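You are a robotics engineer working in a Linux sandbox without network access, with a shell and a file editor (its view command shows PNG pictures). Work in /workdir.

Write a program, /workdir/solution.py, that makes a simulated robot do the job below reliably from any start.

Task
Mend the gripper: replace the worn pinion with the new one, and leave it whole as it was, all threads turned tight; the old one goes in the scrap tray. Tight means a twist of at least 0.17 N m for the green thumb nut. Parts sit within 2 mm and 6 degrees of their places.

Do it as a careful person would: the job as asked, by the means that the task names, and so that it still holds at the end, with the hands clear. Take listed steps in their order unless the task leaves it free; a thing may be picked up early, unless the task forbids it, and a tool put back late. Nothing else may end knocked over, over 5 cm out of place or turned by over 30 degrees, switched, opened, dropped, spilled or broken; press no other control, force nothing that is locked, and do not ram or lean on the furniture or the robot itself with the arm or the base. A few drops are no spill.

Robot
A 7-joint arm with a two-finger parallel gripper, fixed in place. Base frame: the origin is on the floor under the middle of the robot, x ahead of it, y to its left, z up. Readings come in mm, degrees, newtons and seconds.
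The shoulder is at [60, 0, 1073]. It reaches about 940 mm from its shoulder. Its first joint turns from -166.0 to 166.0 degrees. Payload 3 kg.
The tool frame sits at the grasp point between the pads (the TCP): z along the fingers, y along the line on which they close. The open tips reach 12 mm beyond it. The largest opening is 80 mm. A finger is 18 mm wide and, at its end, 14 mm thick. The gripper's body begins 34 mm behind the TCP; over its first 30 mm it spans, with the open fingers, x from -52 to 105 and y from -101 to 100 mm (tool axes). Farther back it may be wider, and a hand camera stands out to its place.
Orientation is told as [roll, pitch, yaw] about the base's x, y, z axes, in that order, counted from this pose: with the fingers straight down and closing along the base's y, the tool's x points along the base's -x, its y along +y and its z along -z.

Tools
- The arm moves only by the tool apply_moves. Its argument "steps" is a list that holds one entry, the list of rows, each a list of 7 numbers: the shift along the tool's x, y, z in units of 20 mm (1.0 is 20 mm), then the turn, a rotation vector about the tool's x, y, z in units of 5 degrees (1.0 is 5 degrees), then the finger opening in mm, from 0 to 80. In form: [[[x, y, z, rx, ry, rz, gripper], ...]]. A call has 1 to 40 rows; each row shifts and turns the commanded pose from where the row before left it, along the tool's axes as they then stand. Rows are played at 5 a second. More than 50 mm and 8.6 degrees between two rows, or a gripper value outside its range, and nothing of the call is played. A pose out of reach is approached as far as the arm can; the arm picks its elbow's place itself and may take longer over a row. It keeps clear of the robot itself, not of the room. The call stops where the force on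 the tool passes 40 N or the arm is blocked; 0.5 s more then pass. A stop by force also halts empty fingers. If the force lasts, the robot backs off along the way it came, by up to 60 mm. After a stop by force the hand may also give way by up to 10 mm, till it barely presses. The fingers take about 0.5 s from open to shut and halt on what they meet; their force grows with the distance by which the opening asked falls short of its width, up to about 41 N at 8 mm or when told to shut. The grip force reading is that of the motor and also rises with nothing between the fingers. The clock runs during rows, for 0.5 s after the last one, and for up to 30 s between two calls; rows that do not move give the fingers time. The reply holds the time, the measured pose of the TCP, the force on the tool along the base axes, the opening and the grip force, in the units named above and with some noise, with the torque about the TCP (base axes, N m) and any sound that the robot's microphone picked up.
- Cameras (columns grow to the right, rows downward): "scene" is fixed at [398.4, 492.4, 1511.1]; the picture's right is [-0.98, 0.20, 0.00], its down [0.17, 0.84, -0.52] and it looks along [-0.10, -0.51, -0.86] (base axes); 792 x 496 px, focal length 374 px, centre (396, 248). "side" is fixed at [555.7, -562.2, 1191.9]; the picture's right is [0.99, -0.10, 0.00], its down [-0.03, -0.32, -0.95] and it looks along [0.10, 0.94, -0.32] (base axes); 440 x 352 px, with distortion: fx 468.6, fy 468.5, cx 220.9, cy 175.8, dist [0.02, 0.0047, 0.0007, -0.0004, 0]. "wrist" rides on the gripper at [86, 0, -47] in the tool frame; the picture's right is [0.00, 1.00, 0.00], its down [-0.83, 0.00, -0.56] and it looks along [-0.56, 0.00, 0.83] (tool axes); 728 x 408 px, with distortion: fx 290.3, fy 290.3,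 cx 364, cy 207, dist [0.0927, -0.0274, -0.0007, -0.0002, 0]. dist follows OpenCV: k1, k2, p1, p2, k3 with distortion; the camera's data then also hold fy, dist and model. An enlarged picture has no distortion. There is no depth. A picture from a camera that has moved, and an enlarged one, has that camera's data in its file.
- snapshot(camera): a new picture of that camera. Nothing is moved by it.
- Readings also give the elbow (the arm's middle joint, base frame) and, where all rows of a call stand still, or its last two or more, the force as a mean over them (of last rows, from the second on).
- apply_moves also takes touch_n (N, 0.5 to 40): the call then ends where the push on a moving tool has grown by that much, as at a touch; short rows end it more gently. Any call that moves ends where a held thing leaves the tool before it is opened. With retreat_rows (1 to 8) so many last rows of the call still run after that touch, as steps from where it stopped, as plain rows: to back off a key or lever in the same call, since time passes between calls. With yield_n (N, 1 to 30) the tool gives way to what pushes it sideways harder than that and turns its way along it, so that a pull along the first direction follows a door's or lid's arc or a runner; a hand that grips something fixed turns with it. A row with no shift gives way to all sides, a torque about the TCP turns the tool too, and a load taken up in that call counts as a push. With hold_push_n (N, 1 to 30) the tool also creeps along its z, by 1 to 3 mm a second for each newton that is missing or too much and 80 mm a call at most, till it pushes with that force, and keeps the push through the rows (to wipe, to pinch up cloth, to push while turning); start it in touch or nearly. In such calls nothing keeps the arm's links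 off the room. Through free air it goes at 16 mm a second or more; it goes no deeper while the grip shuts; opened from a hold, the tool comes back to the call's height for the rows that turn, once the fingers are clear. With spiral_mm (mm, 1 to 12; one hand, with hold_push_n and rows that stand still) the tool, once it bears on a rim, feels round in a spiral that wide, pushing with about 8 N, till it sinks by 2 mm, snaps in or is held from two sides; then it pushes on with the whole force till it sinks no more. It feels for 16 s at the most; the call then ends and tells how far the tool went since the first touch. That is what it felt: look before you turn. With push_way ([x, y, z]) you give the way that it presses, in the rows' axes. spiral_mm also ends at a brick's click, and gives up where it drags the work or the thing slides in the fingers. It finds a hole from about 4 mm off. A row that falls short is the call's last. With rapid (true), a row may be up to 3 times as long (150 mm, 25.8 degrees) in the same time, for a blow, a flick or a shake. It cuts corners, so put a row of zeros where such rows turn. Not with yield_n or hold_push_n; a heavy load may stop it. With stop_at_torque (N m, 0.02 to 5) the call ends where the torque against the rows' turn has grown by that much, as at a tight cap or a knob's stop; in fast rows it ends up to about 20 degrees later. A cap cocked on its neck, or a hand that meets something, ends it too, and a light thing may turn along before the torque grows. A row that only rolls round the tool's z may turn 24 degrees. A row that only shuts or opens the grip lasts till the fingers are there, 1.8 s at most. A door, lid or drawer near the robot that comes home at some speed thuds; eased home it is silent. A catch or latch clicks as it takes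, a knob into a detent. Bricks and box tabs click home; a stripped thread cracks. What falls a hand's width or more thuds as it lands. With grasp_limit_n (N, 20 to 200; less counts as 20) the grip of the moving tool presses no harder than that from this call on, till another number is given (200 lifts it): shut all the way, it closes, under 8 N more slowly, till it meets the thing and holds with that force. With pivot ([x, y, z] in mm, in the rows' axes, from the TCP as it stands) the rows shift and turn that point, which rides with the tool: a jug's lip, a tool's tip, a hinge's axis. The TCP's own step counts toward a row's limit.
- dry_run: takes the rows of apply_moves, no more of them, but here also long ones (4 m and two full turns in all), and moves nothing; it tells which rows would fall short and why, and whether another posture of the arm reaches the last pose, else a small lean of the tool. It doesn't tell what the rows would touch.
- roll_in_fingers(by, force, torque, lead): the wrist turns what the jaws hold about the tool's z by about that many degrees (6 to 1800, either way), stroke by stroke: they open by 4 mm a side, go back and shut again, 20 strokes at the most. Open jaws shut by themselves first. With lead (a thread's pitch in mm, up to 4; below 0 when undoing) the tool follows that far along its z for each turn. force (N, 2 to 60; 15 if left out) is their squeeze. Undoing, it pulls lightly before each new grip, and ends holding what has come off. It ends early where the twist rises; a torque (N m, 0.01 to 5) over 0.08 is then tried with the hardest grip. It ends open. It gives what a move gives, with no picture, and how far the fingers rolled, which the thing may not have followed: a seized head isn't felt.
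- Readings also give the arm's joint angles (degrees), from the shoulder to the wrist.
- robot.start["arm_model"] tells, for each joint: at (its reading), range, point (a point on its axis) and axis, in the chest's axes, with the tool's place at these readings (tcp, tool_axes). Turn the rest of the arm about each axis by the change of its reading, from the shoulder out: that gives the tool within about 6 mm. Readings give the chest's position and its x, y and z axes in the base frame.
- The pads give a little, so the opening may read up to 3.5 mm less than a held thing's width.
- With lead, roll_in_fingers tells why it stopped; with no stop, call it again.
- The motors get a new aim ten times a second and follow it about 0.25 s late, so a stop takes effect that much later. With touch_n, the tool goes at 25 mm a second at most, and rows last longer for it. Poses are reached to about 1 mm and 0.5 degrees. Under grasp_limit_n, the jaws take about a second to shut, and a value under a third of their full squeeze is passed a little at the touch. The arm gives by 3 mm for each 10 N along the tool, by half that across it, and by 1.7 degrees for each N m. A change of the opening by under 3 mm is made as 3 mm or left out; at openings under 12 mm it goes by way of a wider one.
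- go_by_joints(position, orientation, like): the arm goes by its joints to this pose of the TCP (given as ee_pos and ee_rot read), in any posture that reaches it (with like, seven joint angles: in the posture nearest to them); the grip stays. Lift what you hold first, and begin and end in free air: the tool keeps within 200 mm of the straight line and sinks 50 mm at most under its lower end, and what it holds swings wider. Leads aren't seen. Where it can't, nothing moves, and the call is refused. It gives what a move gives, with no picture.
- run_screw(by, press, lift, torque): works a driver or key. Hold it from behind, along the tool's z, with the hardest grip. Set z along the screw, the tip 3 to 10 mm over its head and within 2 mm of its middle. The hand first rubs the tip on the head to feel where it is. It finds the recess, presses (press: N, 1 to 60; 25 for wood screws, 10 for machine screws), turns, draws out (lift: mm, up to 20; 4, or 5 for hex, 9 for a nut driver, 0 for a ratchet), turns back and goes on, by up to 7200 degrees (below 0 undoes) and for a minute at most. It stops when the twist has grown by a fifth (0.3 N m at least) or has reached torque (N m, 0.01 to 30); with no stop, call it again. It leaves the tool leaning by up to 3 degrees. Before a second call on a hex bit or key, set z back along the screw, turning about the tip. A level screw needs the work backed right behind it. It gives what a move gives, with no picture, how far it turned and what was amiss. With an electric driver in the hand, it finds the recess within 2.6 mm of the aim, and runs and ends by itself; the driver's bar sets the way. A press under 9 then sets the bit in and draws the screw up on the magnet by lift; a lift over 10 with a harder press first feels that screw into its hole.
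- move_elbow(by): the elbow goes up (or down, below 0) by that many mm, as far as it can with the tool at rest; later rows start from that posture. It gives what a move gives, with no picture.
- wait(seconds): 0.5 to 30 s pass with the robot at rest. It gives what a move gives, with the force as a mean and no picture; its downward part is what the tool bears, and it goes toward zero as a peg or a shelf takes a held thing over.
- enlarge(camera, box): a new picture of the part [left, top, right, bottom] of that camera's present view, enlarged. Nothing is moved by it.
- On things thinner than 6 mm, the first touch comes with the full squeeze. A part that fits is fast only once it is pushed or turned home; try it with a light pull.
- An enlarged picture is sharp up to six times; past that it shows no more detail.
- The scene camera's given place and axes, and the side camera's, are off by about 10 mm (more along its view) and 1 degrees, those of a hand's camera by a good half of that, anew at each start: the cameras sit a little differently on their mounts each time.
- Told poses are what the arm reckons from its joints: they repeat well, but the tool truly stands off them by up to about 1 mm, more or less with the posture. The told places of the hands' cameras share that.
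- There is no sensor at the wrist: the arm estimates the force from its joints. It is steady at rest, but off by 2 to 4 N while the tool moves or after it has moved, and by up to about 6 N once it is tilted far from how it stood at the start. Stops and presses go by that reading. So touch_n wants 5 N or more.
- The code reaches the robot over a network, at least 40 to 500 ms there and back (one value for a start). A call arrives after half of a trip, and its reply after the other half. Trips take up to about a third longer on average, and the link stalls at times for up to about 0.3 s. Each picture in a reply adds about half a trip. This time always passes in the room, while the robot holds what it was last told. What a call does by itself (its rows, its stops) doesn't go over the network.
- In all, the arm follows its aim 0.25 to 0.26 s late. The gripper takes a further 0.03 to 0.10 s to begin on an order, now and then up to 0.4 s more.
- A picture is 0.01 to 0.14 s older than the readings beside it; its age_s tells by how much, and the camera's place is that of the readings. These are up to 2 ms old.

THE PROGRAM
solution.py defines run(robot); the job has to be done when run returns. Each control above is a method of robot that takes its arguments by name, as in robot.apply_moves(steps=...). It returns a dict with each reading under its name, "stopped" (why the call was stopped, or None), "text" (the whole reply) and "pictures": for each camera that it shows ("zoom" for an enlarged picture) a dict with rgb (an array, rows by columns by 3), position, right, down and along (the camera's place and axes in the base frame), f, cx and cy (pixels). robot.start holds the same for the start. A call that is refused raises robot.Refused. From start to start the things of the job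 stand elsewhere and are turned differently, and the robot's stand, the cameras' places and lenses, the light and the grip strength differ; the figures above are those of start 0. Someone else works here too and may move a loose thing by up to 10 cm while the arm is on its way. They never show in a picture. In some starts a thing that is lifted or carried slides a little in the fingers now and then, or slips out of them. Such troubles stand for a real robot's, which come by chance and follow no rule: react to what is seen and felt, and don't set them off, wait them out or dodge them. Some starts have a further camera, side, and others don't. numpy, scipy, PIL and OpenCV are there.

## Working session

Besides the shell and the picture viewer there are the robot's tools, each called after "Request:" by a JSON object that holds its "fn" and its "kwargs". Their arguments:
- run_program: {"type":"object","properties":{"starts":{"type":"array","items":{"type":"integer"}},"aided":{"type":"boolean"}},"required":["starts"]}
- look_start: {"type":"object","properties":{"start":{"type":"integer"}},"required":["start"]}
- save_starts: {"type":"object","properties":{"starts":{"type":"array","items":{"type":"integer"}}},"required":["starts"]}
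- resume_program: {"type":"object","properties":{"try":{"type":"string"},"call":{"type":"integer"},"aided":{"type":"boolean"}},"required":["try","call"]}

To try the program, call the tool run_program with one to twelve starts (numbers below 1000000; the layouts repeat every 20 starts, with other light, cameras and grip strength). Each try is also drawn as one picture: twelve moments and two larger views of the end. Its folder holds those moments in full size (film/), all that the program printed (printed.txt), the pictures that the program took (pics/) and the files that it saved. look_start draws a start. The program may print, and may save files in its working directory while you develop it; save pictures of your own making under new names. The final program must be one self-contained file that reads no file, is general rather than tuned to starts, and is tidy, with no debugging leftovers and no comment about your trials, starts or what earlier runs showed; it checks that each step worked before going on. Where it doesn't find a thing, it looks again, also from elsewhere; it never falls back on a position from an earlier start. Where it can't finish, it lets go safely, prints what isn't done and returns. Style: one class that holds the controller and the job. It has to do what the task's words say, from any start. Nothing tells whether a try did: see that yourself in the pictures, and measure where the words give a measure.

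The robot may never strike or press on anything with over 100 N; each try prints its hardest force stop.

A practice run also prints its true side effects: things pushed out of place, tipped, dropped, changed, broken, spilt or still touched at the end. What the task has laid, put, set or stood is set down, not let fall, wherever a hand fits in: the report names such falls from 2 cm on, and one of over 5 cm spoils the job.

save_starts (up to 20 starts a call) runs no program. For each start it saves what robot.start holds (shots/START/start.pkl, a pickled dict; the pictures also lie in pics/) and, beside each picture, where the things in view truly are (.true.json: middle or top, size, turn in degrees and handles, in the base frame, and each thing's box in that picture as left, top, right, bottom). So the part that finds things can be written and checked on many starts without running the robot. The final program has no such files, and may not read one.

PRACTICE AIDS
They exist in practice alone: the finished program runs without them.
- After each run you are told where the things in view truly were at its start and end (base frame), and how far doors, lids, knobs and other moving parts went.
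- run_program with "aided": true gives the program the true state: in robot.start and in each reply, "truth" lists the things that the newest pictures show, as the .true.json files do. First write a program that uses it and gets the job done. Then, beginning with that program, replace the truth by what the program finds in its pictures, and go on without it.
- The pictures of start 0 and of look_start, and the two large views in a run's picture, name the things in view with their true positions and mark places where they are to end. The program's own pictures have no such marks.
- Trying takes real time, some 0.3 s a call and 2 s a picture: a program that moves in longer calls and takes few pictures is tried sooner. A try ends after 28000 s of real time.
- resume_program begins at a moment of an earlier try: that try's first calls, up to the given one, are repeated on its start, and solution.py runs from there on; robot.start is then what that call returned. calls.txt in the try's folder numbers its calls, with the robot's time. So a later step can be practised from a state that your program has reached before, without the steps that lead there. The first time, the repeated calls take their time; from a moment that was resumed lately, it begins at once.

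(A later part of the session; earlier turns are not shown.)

```bash
cd /workdir; for s in 53 60 19 35 54 64 45; do echo "--- $s"; grep "candidates ->\|SHAPE\|TROUBLE\|match inspect\|match pick\|GRASP\|heard\|spiral" runs/023_start$s/log.txt | grep -v "match.*score 0.[3-9]\|straight True" | cut -c1-200; done
```

```text
--- 53
   candidates -> ['-52 90 11']
   GRASP new pinion [-53.5 88.4 26.3] [0.0 -22.0 19.4] grip -5,16 open 30 straight False cost 56 cpu 5.8
   match pick v219 at[-125.45 -179.37 39.60] d[6.05 1.38 0.00] yaw -2.5 score 0.02 col 0.08 err[50.0 64.4 0.2] tilt0 yawerr 1.5
   match inspect v222 at[-132.78 -195.70 39.60] d[-1.28 -14.95 0.00] yaw 14.9 score 0.03 col 0.00 err[42.7 48.1 0.2] tilt0 yawerr 18.8
   candidates -> ['-168 -246 20']
   SHAPE bridge views [230, 233, 235, 237, 239] from[-139.7 -246.0 24.4] at[-174.6 -246.2 16.4] tilt 87 x[1.00 -0.09 -0.01] score 0.35 true gripper bridge err[0.8 -2.4 -3.2] tilt0 cpu 21
   GRASP bridge [-176.5 -267.3 24.9] [-0.4 40.0 -50.4] grip -5,21 open 35 straight False cost 121 cpu 5.7
   SHAPE bridge views [245, 247, 249, 251, 253] from[-136.9 -248.2 24.1] at[-175.4 -245.6 19.7] tilt 1 x[1.00 -0.07 -0.00] score 0.58 true gripper bridge err[0.0 -0.3 0.1] tilt0 cpu 16
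--- 60
   candidates -> ['-136 30 11']
#300 603s travel<thread_on [55.5 85.1 149.5] [0.2 -0.2 123.5] F[1.9 0.6 1.1] Mz0.05 w0.0 g28 J[21 62 22 54 -21 67 -83] heard: thud stopped in row 8: the held thing left the tool; the commanded pose is
TROUBLE fit far nut it slipped out of the fingers
   candidates -> ['58 102 6']
   SHAPE far nut views [319, 321, 325, 327, 331] from[64.1 100.0 9.5] at[57.1 101.5 7.1] tilt 7 x[0.98 0.13 -0.11] score 0.39 true green thumb nut err[0.5 -0.8 1.3] tilt0 cpu 5
   GRASP far nut [57.2 107.5 16.2] [0.0 40.0 134.2] grip -4.5,23 open 37 straight False cost 64 cpu 2.5
--- 19
   candidates -> ['54 214 11']
   match pick v224 at[-133.62 -8.82 13.00] d[-1.79 -4.35 0.00] yaw -174.0 score 0.07 col 0.00 err[7.3 60.8 0.5] tilt0
   match inspect v227 at[-128.68 7.96 13.00] d[3.15 12.43 0.00] yaw -174.0 score 0.03 col 0.00 err[12.3 77.6 0.5] tilt0
   candidates -> ['-142 -72 7']
   SHAPE near nut views [237, 239, 242, 244, 247] from[-135.9 -74.0 9.5] at[-141.0 -70.0 6.7] tilt 2 x[-0.91 -0.40 0.03] score 0.45 true green thumb nut err[0.0 -0.3 0.7] tilt0 cpu 5
--- 35
   candidates -> ['-164 -8 11']
   match pick v290 at[108.59 111.68 13.00] d[-0.66 4.02 0.00] yaw -165.3 score 0.05 col 0.00 err[-36.4 -50.5 0.5] tilt0
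   match inspect v293 at[111.84 105.06 13.00] d[2.58 -2.59 0.00] yaw -165.3 score 0.02 col 0.00 err[-33.1 -57.1 0.5] tilt0
   candidates -> ['146 162 6']
   SHAPE far nut views [302, 304, 307, 310, 312] from[152.1 160.0 9.5] at[146.0 162.2 7.2] tilt 7 x[-0.46 0.89 -0.01] score 0.36 true green thumb nut err[1.0 0.0 1.2] tilt0 cpu 7
--- 54
   candidates -> ['-132 42 11']
   match pick v190 at[-72.92 -131.69 9.00] d[-5.63 0.38 0.00] yaw -12.8 score 0.05 col 0.00 err[43.5 -79.7 -1.1] tilt0
   match inspect v193 at[-66.43 -137.10 9.00] d[0.86 -5.04 0.00] yaw -12.8 score 0.02 col 0.00 err[50.0 -85.1 -1.1] tilt0
   candidates -> ['-134 -174 4']
   SHAPE collar views [203, 206, 210, 214, 216] from[-136.0 -180.1 4.0] at[-134.6 -173.4 4.7] tilt 4 x[0.31 0.95 -0.01] score 0.46 true brass collar err[0.9 -0.5 1.1] tilt0 cpu 6
--- 64
   candidates -> ['46 -120 11']
   match pick v227 at[-115.79 -56.69 13.00] d[-0.14 -4.80 0.00] yaw -122.1 score 0.04 col 0.00 err[43.3 -73.3 0.9] tilt0
   match inspect v230 at[-112.07 -48.17 13.00] d[3.57 3.72 0.00] yaw -122.1 score 0.02 col 0.00 err[47.0 -64.8 0.9] tilt0
   candidates -> ['-160 16 6']
   SHAPE near nut views [240, 242, 245, 248, 251] from[-151.9 16.0 9.5] at[-158.1 16.2 6.8] tilt 1 x[0.38 -0.93 -0.02] score 0.46 true green thumb nut err[1.0 -0.4 1.2] tilt0 cpu 5
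--- 45
   candidates -> ['-144 -158 11']
   match pick v164 at[-138.27 -162.70 22.00] d[0.76 -5.70 0.00] yaw -3.2 score 0.05 col 0.00 err[7.2 73.8 0.5] tilt0 yawerr 0.5
   match inspect v167 at[-154.37 -158.17 22.00] d[-15.35 -1.17 0.00] yaw -0.5 score 0.02 col 0.00 err[-8.9 78.3 0.5] tilt0 yawerr 3.2
   candidates -> ['-150 -236 11']
   SHAPE new pinion views [176, 178, 180, 182, 184] from[-146.0 -227.9 12.7] at[-144.7 -236.1 11.1] tilt 1 x[0.57 -0.82 0.02] score 0.45 true pinion err[0.8 0.4 0.6] tilt0 cpu 44
```

```bash
cd /workdir; cat > tq.py <<'EOF'
import re,sys,glob
for run in sorted(glob.glob(sys.argv[1])):
    txt=open(run+'/log.txt').read().split('== tighten')
    for k,blk in enumerate(txt[1:]):
        blk,res=blk.split('tighten ->',1); prev=float(re.findall(r'Mz(\S+)',txt[k])[-1])
        v=[(float(a),float(b)) for a,b in re.findall(r'\[\S+ \S+ (\S+)\] F\[.*?\] Mz(\S+)',blk)]
        s=(prev+v[0][1])/2
        print(run[9:],res.split()[0],f'slack {prev:.2f},{v[0][1]:.2f} n{len(v)}',' '.join(f'{round((m-s)*100)}' for y,m in v[1:][-26:]))
EOF
python tq.py 'runs/023_*'
```

```text
start13 True slack 0.09,0.06 n4 24 32 38
start13 True slack 0.07,0.11 n7 -6 19 47 2 25 24
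start19 True slack 0.04,0.07 n11 8 10 18 29 10 10 -2 5 24 38
start19 True slack 0.14,0.22 n40 13 8 12 1 -6 -10 20 17 17 19 7 -10 8 14 0 13 17 -4 9 23 25 23 -7 -12 8 25
start34 True slack -0.15,-0.12 n6 24 12 12 54 36
start34 True slack -0.13,-0.01 n6 8 19 38 28 30
start35 True slack 0.02,-0.01 n9 14 10 36 40 0 18 2 26
start35 True slack 0.01,0.12 n8 14 36 20 28 -8 -6 32
start45 True slack -0.17,-0.20 n4 24 44 30
start45 True slack -0.15,-0.15 n6 26 16 15 30 28
start53 True slack 0.25,0.21 n21 10 8 -4 0 -12 -23 11 24 16 5 -18 -13 6 47 15 -11 17 -8 5 31
start53 True slack 0.25,0.24 n22 18 18 -5 -1 -14 -6 16 16 -5 5 18 -5 14 29 10 -1 -1 -12 5 52 26
start54 True slack 0.11,-0.11 n8 36 23 32 14 22 10 37
start54 True slack 0.07,0.13 n5 7 26 34 24
start55 True slack -0.06,-0.21 n5 20 34 44 24
start55 True slack -0.06,-0.06 n8 16 44 25 23 8 -14 24
start60 True slack 0.05,0.07 n10 8 22 36 30 21 14 20 17 37
start60 True slack 0.08,0.09 n16 20 22 22 10 -3 -8 16 36 24 18 9 -1 3 26 28
start62 True slack 0.12,0.17 n19 30 9 2 -19 14 30 20 -5 -4 -26 2 22 8 -2 -2 -6 22 43
start62 True slack 0.03,0.06 n9 24 10 18 10 10 32 26 28
start63 True slack 0.00,0.02 n12 19 24 -10 16 14 25 23 -15 -1 -1 32
start63 True slack 0.05,0.10 n7 20 -8 21 40 30 26
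start64 True slack -0.21,-0.18 n8 36 40 16 24 22 18 66
start64 True slack -0.03,-0.09 n8 26 21 -10 16 14 33 30
```

```bash
cd /workdir; grep -n -B3 -A3 "== tighten" runs/023_start53/log.txt | cut -c1-170; cat > solution.py <<'EOF'
import numpy as np
def run(robot):
    def step(deg, opening):
        return robot.apply_moves(steps=[[[0, 0, 0, 0, 0, deg / 5, opening]]])
    def series(tag, first, n=8):
        v = [first['moment'][2]] + [robot.wait(seconds=.5)['moment'][2] for _ in range(n)]
        print(f"{tag} yaw {first['ee_rot'][2]:.1f} w{first['grip_width']} g{first['finger_force']:.0f} first {v[0]:.2f} mean {np.mean(v[1:]):.2f} sd {np.std(v[1:]):.2f}")
    print(robot.start['text'])
    series('open', robot.start, 12)
    series('shut', step(0, 0), 12)
    for k in range(14): series('turn', step(5, 0), 6)
    series('open', step(0, 33), 12)
    for k in range(4): series('free', step(5, 33), 6)
    print(robot.wait(seconds=3)['text'])
EOF
```

```text
431-#322 704s grip<screw_on [-48.3 0.0 110.2] [0.0 0.1 -62.7] F[0.4 2.4 -0.9] Mz0.07 w32.7 g0 J[33 34 -2 109 2 38 93] 
432-#323 705s screw_on<fit [-48.4 -0.1 110.1] [0.0 0.1 -62.7] F[-0.4 2.8 -1.1] Mz0.07 w32.7 g0 J[33 34 -2 109 2 38 93] 
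433-#324 709s spin<screw_on [-48.5 -0.2 110.0] [0.1 -0.1 -144.6] F[-0.1 0.6 0.9] Mz0.25 w32.7 g0 J[-12 47 48 106 -46 49 -156] 
434:== tighten 
435-#325 710s grip<tighten [-48.4 0.0 110.0] [0.0 -0.1 -144.9] F[-1.3 1.5 0.7] Mz0.21 w22.5 g42 J[-12 47 47 106 -46 49 -156] 
436-#326 711s tighten<screw_on [-48.3 0.0 110.0] [0.0 -0.1 -149.0] F[-1.6 0.1 0.2] Mz0.33 w22.5 g42 J[-11 47 47 106 -45 48 -152] 
437-#327 712s tighten<screw_on [-48.3 0.0 110.0] [0.0 -0.1 -154.1] F[0.0 0.5 0.2] Mz0.31 w22.5 g42 J[-10 46 46 106 -44 48 -148] 
--
523-#399 855s grip<screw_on [47.7 1.5 110.2] [0.0 -0.1 -60.9] F[-0.1 1.7 0.8] Mz0.15 w32.7 g0 J[38 48 -6 82 5 50 92] 
524-#400 856s screw_on<fit [48.2 -0.3 110.9] [0.0 -0.1 -60.9] F[0.0 3.1 0.1] Mz0.11 w32.7 g0 J[38 48 -6 82 5 50 91] 
525-#401 860s spin<screw_on [48.4 -0.0 111.0] [0.0 0.1 -142.7] F[-3.0 1.5 0.1] Mz0.25 w32.7 g0 J[4 58 41 80 -41 58 -164] 
526:== tighten 
527-#402 861s grip<tighten [48.6 -0.0 111.2] [0.0 0.1 -142.9] F[-2.4 0.9 0.3] Mz0.24 w22.5 g43 J[4 58 41 80 -40 58 -164] 
528-#403 862s tighten<screw_on [48.5 -0.1 111.2] [0.0 0.1 -147.3] F[-0.1 2.3 0.4] Mz0.43 w22.5 g41 J[4 57 40 80 -40 58 -160] 
529-#404 862s tighten<screw_on [48.6 -0.2 111.2] [0.0 0.1 -152.4] F[-1.7 1.1 1.4] Mz0.43 w22.8 g42 J[5 57 39 80 -39 57 -155] 
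```

```bash
cd /workdir && cat solution.py && wc -l main.py && sed -n 1,420p main.py
```

```text
import numpy as np
def run(robot):
    def step(deg, opening):
        return robot.apply_moves(steps=[[[0, 0, 0, 0, 0, deg / 5, opening]]])
    def series(tag, first, n=8):
        v = [first['moment'][2]] + [robot.wait(seconds=.5)['moment'][2] for _ in range(n)]
        print(f"{tag} yaw {first['ee_rot'][2]:.1f} w{first['grip_width']} g{first['finger_force']:.0f} first {v[0]:.2f} mean {np.mean(v[1:]):.2f} sd {np.std(v[1:]):.2f}")
    print(robot.start['text'])
    series('open', robot.start, 12)
    series('shut', step(0, 0), 12)
    for k in range(14): series('turn', step(5, 0), 6)
    series('open', step(0, 33), 12)
    for k in range(4): series('free', step(5, 33), 6)
    print(robot.wait(seconds=3)['text'])
1271 main.py
"""Replace the worn pinion of a small rack-and-pinion gripper.

Lengths are in mm, angles in degrees. The gripper under repair is called the unit. Its frame has
the origin on the table under the shaft, x along the bridge (away from the robot) and z up.
A part's frame has the origin in the middle of its top face and z along its axis.
A pose of the hand is [x, y, z, roll, lean, yaw], with the yaw not wrapped.
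"""
from contextlib import suppress
from functools import lru_cache
from itertools import combinations, product
from types import SimpleNamespace as Record

import cv2
import numpy as np
from scipy.optimize import differential_evolution, least_squares
from scipy.spatial import Delaunay
from scipy.spatial.transform import Rotation

X, Y, Z = np.eye(3)
FINGERS_DOWN = np.diag([-1., 1., -1.])
SHOULDER = np.array([60., 0., 1073.])
WRIST_BACK, WRIST_ASIDE, WRIST_REACH, EASY_REACH = 207, 88, 716, 590
YAW_RANGE = (-95, 185)          # of the hand, counted from the direction in which the arm points
LEANS = (0, -10, -16, -22, -26, -32, 10, 20, 30, 40, 48, 52, 56, 64)
GIVE = .3                       # of the arm along the tool, for each newton
TIP = 11.7                      # of the fingers, beyond the TCP
CELL, CELLS = 2, 500            # of the map, which is centred on the unit
MARGINS = (0, 2, 4, 7, 10, 14)
STUD, PITCH, THREAD = 48, 1.0, 6.0
JAW_PLACES, JAW_TOP = (-48.3, 48.3), 124
TIGHT = .17
TRAY_HEIGHT, TRAY_FLOOR = 28, 4

# Boxes are (x0, x1, y0, y1, z0, z1).
UNIT = [(-34, 34, -66, 66, 28, 71), (-60, 60, -11, 11, 35, 60), (-3, 3, -3, 3, 58, 93),
        (42, 54, -6, 6, 60, 106), (-54, -42, -6, 6, 60, 106), (-10, 10, 42, 57, 70, 124), (-10, 10, -57, -42, 70, 124),
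        (-46, 46, -26, 26, 0, 8), (-26, 26, -46, 46, 0, 8), (-37, 37, -37, 37, 0, 8), (-28, 28, -28, 28, 0, 30)]
HAND = [(-22, 22, -102, 102, -50, -34), (-33, 33, -102, 102, -105, -50), (-54, -29, -32, 32, -105, -50),
        (66, 106, -16, 16, -75, -34), (30, 90, -10, 10, -110, -62), (-48, 48, -48, 48, -150, -105),
        (-70, 70, -70, 70, -260, -150)]


@lru_cache(4096)
def turn(yaw, lean=0., roll=0.):
    return Rotation.from_euler('xyz', [roll, lean, yaw], degrees=True).as_matrix()


def tool_axes(pose):
    return turn(*pose[:2:-1]) @ FINGERS_DOWN


def heading(vector):
    return np.degrees(np.arctan2(vector[1], vector[0]))


def tilt(axes):
    return np.degrees(np.arctan2(np.hypot(*axes[:2, 2]), axes[2, 2]))


def wrap(angle, period=360):
    return (angle + period / 2) % period - period / 2


def at_height(pose, z):
    return np.r_[pose[:2], z, pose[3:]]


def corners(box, grown=0.):
    return np.array(list(product(*(np.reshape(box, (3, 2)) + [-grown, grown]))), float)


def lattice(low, high, step):
    return np.stack(np.meshgrid(*(np.linspace(a, b, int((b - a) / step) + 2) for a, b in zip(low, high))), -1)


def skin(boxes):
    """Points all over the surfaces of these boxes."""
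    grids = [(lattice(box[::2], box[1::2], 5), box) for box in boxes]
    return np.vstack([grid[((grid == box[::2]) | (grid == box[1::2])).any(-1)] for grid, box in grids])


def filling(solids):
    """Points all through these convex solids, each given by its corners."""
    grids = [(lattice(solid.min(0), solid.max(0), 3), solid) for solid in solids]
    return np.vstack(solids + [grid[Delaunay(solid).find_simplex(grid) >= 0] for grid, solid in grids])


def paint(shape, hulls):
    """The pixels under the hull of any of these sets of picture points."""
    image = np.zeros(shape[:2], np.uint8)
    for hull in hulls:
        cv2.fillConvexPoly(image, cv2.convexHull(np.int32(np.clip(hull, -1e5, 1e5) * 8)), 1, shift=3)
    return image > 0


def fingers(opening):
    half = opening / 2
    return [(-9, 9, *sorted((side * half, side * (half + thick))), *span)
            for side in (-1, 1) for thick, span in ((14, (-6, TIP)), (24, (-34, -6)))]


def circle(radius, count, z=0., x=0.):
    angles = np.arange(count) * 2 * np.pi / count
    return np.c_[x + radius * np.cos(angles), radius * np.sin(angles), np.full(count, z)]


def lathe(*rings):
    return np.vstack([circle(radius, 24, z) for radius, z in rings])


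def outline(points, eye=1e9 * Z):
    """Edge samples along a closed line: the place, and the way to its left as seen from the eye."""
    inward = np.cross(eye - points, np.roll(points, -1, 0) - np.roll(points, 1, 0))
    return np.c_[points, inward / np.linalg.norm(inward, axis=1)[:, None]]


def washer(outer, inner):
    return np.vstack([outline(circle(outer, 40)), outline(circle(inner, 24)[::-1])])


FLANK = np.array([[11.2, -1.4, -12], [12.3, -1.35, -12], [13.5, -1.1, -12], [14.8, -.75, -12], [15.9, -.4, -12]])
TEETH = [np.vstack([FLANK, FLANK[::-1] * [1, -1, 1]]) @ turn(k * 360 / 14) for k in range(14)]
PLATE = np.vstack([circle(7.5, 12, z, x) + y * Y for x, y, z in product((-52.4, 52.4), (-8.3, 8.3), (-13.9, -19.7))])

# solids: convex pieces; face: edges that show from above; grips: where on its axis the fingers may take it,
# along which of its axes they then close (None: any way across) and its width there, the usual one first;
# rise: TCP over the top face in that grip; lift: travel till it is off its shaft or studs;
# period: turn after which it is the same (0: round).
NUT = dict(solids=[lathe((11.15, 0), (11.9, -.8), (11.9, -8.8)), lathe((8.2, -8.8), (8.2, -13))],
           face=washer(11.15, 3.5), grips=[(-4.5, None, 23), (-6.5, Z, 13)],
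           height=13, radius=12, rise=1.5, lift=10, period=0)
BRIDGE = dict(solids=[PLATE, lathe((10.8, -.5), (10.8, -14)), corners((19.5, 25, -14, 14, -39.6, -19)),
                      corners((-25, -19.5, -14, 14, -39.6, -19))],
              face=np.vstack([outline(circle(3.5, 8, -13.9, x)[::-1]) for x in (-STUD, STUD)]),
              grips=[(-5, X, 21), (-32, X, 50), (-5, None, 21), (-17, Y, 31), (-10, Z, 20)],
              height=39.6, radius=62, rise=0, lift=23, period=360)
COLLAR = dict(solids=[lathe((9.3, 0), (10, -.7), (10, -8.5))], face=washer(9.3, 4.2),
              grips=[(-4.5, None, 19), (-4.5, Z, 9)], height=9, radius=10, rise=4.5, lift=13, period=0)
PINION = dict(solids=[lathe((8.5, 0), (8.5, -12)), lathe((11.4, -12), (11.4, -22))]
              + [np.vstack([tooth, tooth - 10 * Z]) for tooth in TEETH],
              face=np.vstack([washer(8.3, 3.3)] + [outline(tooth)[[1, 2, 3, 6, 7, 8]] for tooth in TEETH]),
              grips=[(-5, None, 16), (-17, None, 31), (-11, Z, 22)],
              height=22, radius=16, rise=4.5, lift=35, period=360 / 14)
JAW = Record(solids=[], face=np.array([[x, y, 0, 0, -np.sign(y), 0] for x in range(-7, 8) for y in (-3.2, 3.2)]))


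class Mender:
    """Controller and job. A step that fails its check raises RuntimeError."""

    def __init__(self, robot):
        self.robot, self.reply = robot, robot.start
        self.pose, self.doubt = self.measured(), 1.
        self.opening = float(np.clip(self.reply['grip_width'], 0, 80))
        self.mount = np.zeros(6)
        self.hand = skin(HAND)
        self.held = self.jaws = None
        self.origin = self.axes = self.yaw = self.table_colour = None
        self.table, self.free, self.blocked, self.tray = np.zeros((4, CELLS, CELLS), bool)
        self.overviews, self.missed = [], []
        self.lens = robot.start['pictures']['wrist']
        back = tool_axes(self.pose).T
        self.eye = back @ (self.lens['position'] - self.pose[:3])
        self.eye_axes = self.told_axes(self.lens) @ back.T

        def part(name, kind, colour, seat, mounted=True):
            return Record(name=name, colour=colour, seat=seat, mounted=mounted, place=None, axes=np.eye(3),
                          cloud=filling(kind['solids']), width=kind['grips'][0][2], **kind)
        self.nuts = [part('near nut', NUT, 'green', 109 * Z - STUD * X),
                     part('far nut', NUT, 'green', 109 * Z + STUD * X)]
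        self.bridge = part('bridge', BRIDGE, 'black', 110 * Z)
        self.collar = part('collar', COLLAR, 'brass', 89 * Z)
        self.worn = part('worn pinion', PINION, 'brown', 80 * Z)
        self.new = part('new pinion', PINION, 'white', 80 * Z, mounted=False)
        self.parts = [*self.nuts, self.bridge, self.collar, self.worn, self.new]

    # ---- Motion

    def measured(self):
        position, (roll, lean, yaw) = self.reply['ee_pos'], self.reply['ee_rot']
        near = heading(position - SHOULDER) - self.reply['joint angles'][6]
        return np.r_[position, roll, lean, near + wrap(yaw - near)]

    def play(self, poses, opening, **options):
        """Lead the hand through these poses, one a row, and keep track of the commanded pose.

        Returns whether the call ran to its end.
        """
        start, rows = self.pose, []
        for before, after in zip([start, *poses], poses):
            back = tool_axes(before).T
            spin = Rotation.from_matrix(back @ tool_axes(after)).as_rotvec(degrees=True)
            rows.append([*map(float, back @ (after - before)[:3] / 20), *map(float, spin / 5), float(opening)])
        self.reply = self.robot.apply_moves(steps=[rows], **options)
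        self.opening = opening
        stopped, now, way = self.reply['stopped'], self.measured(), poses[-1] - start
        short = 'out of reach' in self.reply['text']
        if short or 'hold_push_n' in options or (stopped and "row's line" not in stopped):
            self.pose, self.doubt = now, 1.
            if 'hold_push_n' in options:
                self.pose[2] -= GIVE * max(self.reply['contact_force'][2], 0)
        elif stopped:
            self.pose, self.doubt = start + way * np.clip((now - start) @ way / (way @ way), 0, 1), self.doubt + .2
        else:
            self.pose, self.doubt = poses[-1], self.doubt + .01
            if not options and self.reply['finger_force'] < 5:
                gain = self.doubt / (self.doubt + 1)
                self.pose, self.doubt = self.pose + gain * (now - self.pose), gain
        if self.held and self.reply['grip_width'] < self.held.span - 6:
            self.held = None
            raise RuntimeError('it slipped out of the fingers')
        if short:
            raise RuntimeError('a pose is out of reach')
        if stopped and not options:
            raise RuntimeError('the hand met something')
        return not stopped

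    def move(self, pose, opening=None, step=40., **options):
        """Go straight to a pose, by at most step mm a row. Returns whether the hand got there."""
        way = pose - self.pose
        count = int(max(np.linalg.norm(way[:3]) / step, np.linalg.norm(way[3:]) / 8)) + 1
        poses = [*np.linspace(self.pose, pose, count + 1)[1:]] + [pose] * (not options)
        opening = self.opening if opening is None else opening
        return all(self.play(poses[k:k + 40], opening, **options) for k in range(0, len(poses), 40))

    def feel(self, z, step=2., force=7):
        """Go up or down to height z, or till the hand meets something. Returns whether it got there."""
        return self.move(at_height(self.pose, z), step=step, touch_n=force)

    def grip(self, opening):
        self.play([self.pose], opening)

    def spin(self, yaw, opening, rate=23., **options):
        """Set the fingers, then turn the hand about its own axis."""
        count = int(abs(yaw - self.pose[5]) / rate) + 1
        return self.play(list(np.linspace(self.pose, np.r_[self.pose[:5], yaw], count + 1)), opening, **options)

    def travel(self, pose, opening=None, stay_high=False):
        """Go to a pose over everything in the way; with stay_high, stop where things come near."""
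        opening = self.opening if opening is None else opening
        body, heights, route = self.body(max(opening, self.opening)), self.heights()[-1], self.route(pose)
        level = max(self.lowest(on_way, body, heights) for ends in zip([self.pose, *route], route)
                    for on_way in np.linspace(*ends, 25))
        level = max(level, self.origin[2] + 45 + (self.held.height if self.held else 0))
        self.missed.append(pose)
        if level > self.pose[2] + 1:
            self.move(at_height(self.pose, level))
        for corner in route:
            self.move(at_height(corner, max(level, corner[2])), opening)
        z = max(pose[2] + 30, self.lowest(pose, body, heights)) if stay_high else pose[2]
        if self.pose[2] > z + 2:
            self.move(at_height(pose, z))
        self.missed.pop()

    def square_arm(self):
        """Swing the elbow back over the line from shoulder to hand, if it has wandered off. Needs free air."""
        joints, outward = self.reply['joint angles'], heading(self.pose[:3] - SHOULDER)
        if abs(joints[2]) > 40:
            with suppress(self.robot.Refused):
                self.reply = self.robot.go_by_joints(position=self.pose[:3].tolist(), orientation=self.pose[3:].tolist(),
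                                                     like=[outward, 0, 0, 120, 0, 60, outward - self.pose[5]])
            self.pose, self.doubt = self.measured(), 1.

    # ---- Reach and clearance

    @staticmethod
    def reachable(pose):
        wrist = pose[:3] - WRIST_BACK * tool_axes(pose)[:, 2] - SHOULDER
        out, aside = np.hypot(*wrist[:2]), pose[5] - heading(wrist)
        slope = np.radians(pose[4]) * np.cos(np.radians(aside))
        span = np.hypot(out - WRIST_ASIDE * np.cos(slope), wrist[2] + WRIST_ASIDE * np.sin(slope))
        return 250 < span < WRIST_REACH and YAW_RANGE[0] <= aside <= YAW_RANGE[1]

    def within_reach(self, *poses):
        """These poses, drawn toward the robot till the way from the first to the last is in reach; or none."""
        for share in np.arange(0, .5, .02):
            nearer = [pose - share * np.r_[pose[:2] - SHOULDER[:2], 0, 0, 0, 0] for pose in poses]
            if all(map(self.reachable, np.linspace(nearer[0], nearer[-1], 20)[1:-1])):
                return nearer
        return []

    def route(self, pose):
        """The corners of a way to this pose that stays in reach."""
        between = self.within_reach(self.pose, pose)
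        return [*between, pose] if between and (between[-1] != pose).any() else [pose]

    def world(self, local):
        return np.asarray(local, float) @ self.axes.T + self.origin

    def local(self, points):
        return (points - self.origin) @ self.axes

    def cell(self, points):
        """Index into the map of these places."""
        index = np.clip(np.rint(self.local(points)[..., :2] / CELL).astype(int) + CELLS // 2, 0, CELLS - 1)
        return index[..., 0], index[..., 1]

    def map_places(self, height):
        steps = (np.arange(CELLS) - CELLS // 2) * CELL
        return self.world(np.stack(np.meshgrid(steps, steps, [height], indexing='ij'), -1)[:, :, 0])

    def footprint(self, points):
        """The cells under the hull of these points."""
        return paint(self.free.shape, [np.c_[self.cell(points)[::-1]]])

    def solids(self, parts):
        """The convex pieces of the unit, and of those of these parts whose places are known."""
        return [self.world(corners(box)) for box in UNIT] + [
            solid @ part.axes.T + part.place for part in parts if part.place is not None for solid in part.solids]

    def relief(self, without=None):
        """Height over the table of the tray, the unit, the parts that lie about and all else.

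        What hides the table is taken to rise steeply from its near edge.
        """
        rows = np.arange(CELLS)[:, None]
        depth = (rows - np.maximum.accumulate(~self.blocked * rows)) * CELL
        relief = np.float32(self.blocked * np.minimum(25 + 2 * depth, 280))
        floor = cv2.erode(np.uint8(self.tray), np.ones((7, 7))) > 0
        relief[self.tray] = np.where(floor, 0, TRAY_HEIGHT + 4)[self.tray]
        for solid in self.solids(part for part in self.parts if part is not without):
            relief = np.maximum(relief, self.footprint(solid) * np.float32(solid[:, 2].max() - self.origin[2]))
        return relief

    def heights(self, without=None):
        """The relief grown by each of the margins. The bare table doesn't count."""
        relief = self.relief(without)
        grown = [cv2.dilate(relief, cv2.getStructuringElement(cv2.MORPH_ELLIPSE, (2 * (m // CELL) + 1,) * 2))
                 for m in MARGINS]
        return [np.where(g > 0, g + m, -50) + self.origin[2] for g, m in zip(grown, MARGINS)]

    def body(self, opening):
        """Points all over the hand and what it holds, in the tool's frame."""
        if self.held is None:
            return np.vstack([self.hand, skin(fingers(opening))])
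        carried = self.held.cloud @ self.held.hand_axes.T + self.held.hand_place
        return np.vstack([self.hand, skin(fingers(self.held.span + 12)), carried])

    def lowest(self, pose, body, heights):
        """The least height of the TCP at which the body is over these heights."""
        points = body @ tool_axes(pose).T + at_height(pose[:3], 0)
        return (heights[self.cell(points)] - points[:, 2]).max()

    def clearance(self, pose, body, heights):
        """The widest of the margins that the body keeps at this pose, or -1."""
        points = body @ tool_axes(pose).T + pose[:3]
        cells = self.cell(points)
        return max((m for m, h in zip(MARGINS, heights) if (h[cells] <= points[:, 2]).all()), default=-1)

    def yaws(self, place):
        return heading(place - SHOULDER) + np.arange(YAW_RANGE[0] + 5, YAW_RANGE[1], 10)

    def best_option(self, options, heights, least, allowed=lambda option: True):
        """The option in reach that is best for its cost and the room round its body at its pose, or None.

        Poses like one at which the hand has failed are passed over.
        """
        best, lowest_cost = None, np.inf

        def full_cost(option, body):
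            room = self.clearance(option.pose, body, heights)
            return option.cost + 3 * (MARGINS[-1] - room) + 50 * max(4 - room, 0) if room >= least else np.inf
        for option in sorted(options, key=lambda option: option.cost):
            if (option.cost < lowest_cost and full_cost(option, option.body[::23]) < lowest_cost
                    and self.reachable(option.pose) and allowed(option)
                    and all(np.linalg.norm(option.pose - pose) > 12 for pose in self.missed)):
                cost = full_cost(option, option.body)
                if cost < lowest_cost:
                    best, lowest_cost = option, cost
        return best

    # ---- Seeing

    @staticmethod
    def told_axes(picture):
        return Rotation.from_matrix([picture[k] for k in ('right', 'down', 'along')]).as_matrix()

    def aim(self, view):
        """Set the view's camera from the told one and the measured error of its mount."""
        view.position = view.told_position + self.mount[:3] @ view.told_axes
        view.axes = Rotation.from_rotvec(self.mount[3:], degrees=True).as_matrix().T @ view.told_axes
        return view

    def look(self, target=None, radius=None):
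        """A picture of the hand camera without distortion: all that it sees, or a ball round target."""
        if target is None:
            picture = self.robot.snapshot(camera='wrist')['pictures']['wrist']
        else:
            axes, lens = tool_axes(self.pose), self.lens
            eye = self.aim(Record(told_position=self.pose[:3] + axes @ self.eye, told_axes=self.eye_axes @ axes.T))
            ray = eye.axes @ (target - eye.position)
            slope = ray[:2] / ray[2]
            middle = slope * (1 + lens['dist'][0] * slope @ slope) * lens['f'] + [lens['cx'], lens['cy']]
            size = np.array(lens['rgb'].shape[1::-1])
            half = size * np.clip(radius * lens['f'] / ray[2] * np.sqrt(1 + slope @ slope) / size[1], 1 / 12, .49)
            middle = np.clip(middle, half, size - half)
            box = [int(edge) for edge in (*(middle - half), *(middle + half))]
            picture = self.robot.enlarge(camera='wrist', box=box)['pictures']['zoom']
        rgb, focal, centre = picture['rgb'], picture['f'], np.array([picture['cx'], picture['cy']]) - .5
        filled = np.ones(rgb.shape[:2])
        if picture.get('dist') is not None:
            matrix = np.array([[focal, 0, centre[0]], [0, focal, centre[1]], [0, 0, 1]])
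            rgb, filled = (cv2.undistort(image, matrix, np.array(picture['dist'], float)) for image in (rgb, filled))
        axes = self.told_axes(picture)
        position, tool = np.array(picture['position']), axes.T @ self.eye_axes
        return self.aim(Record(rgb=rgb, blank=filled < .99, focal=focal, centre=centre, told_position=position,
                               told_axes=axes, tool=tool, tcp=position - tool @ self.eye,
                               opening=self.reply['grip_width']))

    @staticmethod
    def project(view, points):
        rays = (points - view.position) @ view.axes.T
        return rays[..., :2] / np.maximum(rays[..., 2:], 1) * view.focal + view.centre

    @staticmethod
    def ray(view, pixel):
        way = (pixel - view.centre) / view.focal @ view.axes[:2] + view.axes[2]
        return way / np.linalg.norm(way, axis=-1, keepdims=True)

    def sample(self, view, image, points):
        pixels = np.float32(self.project(view, points))
```

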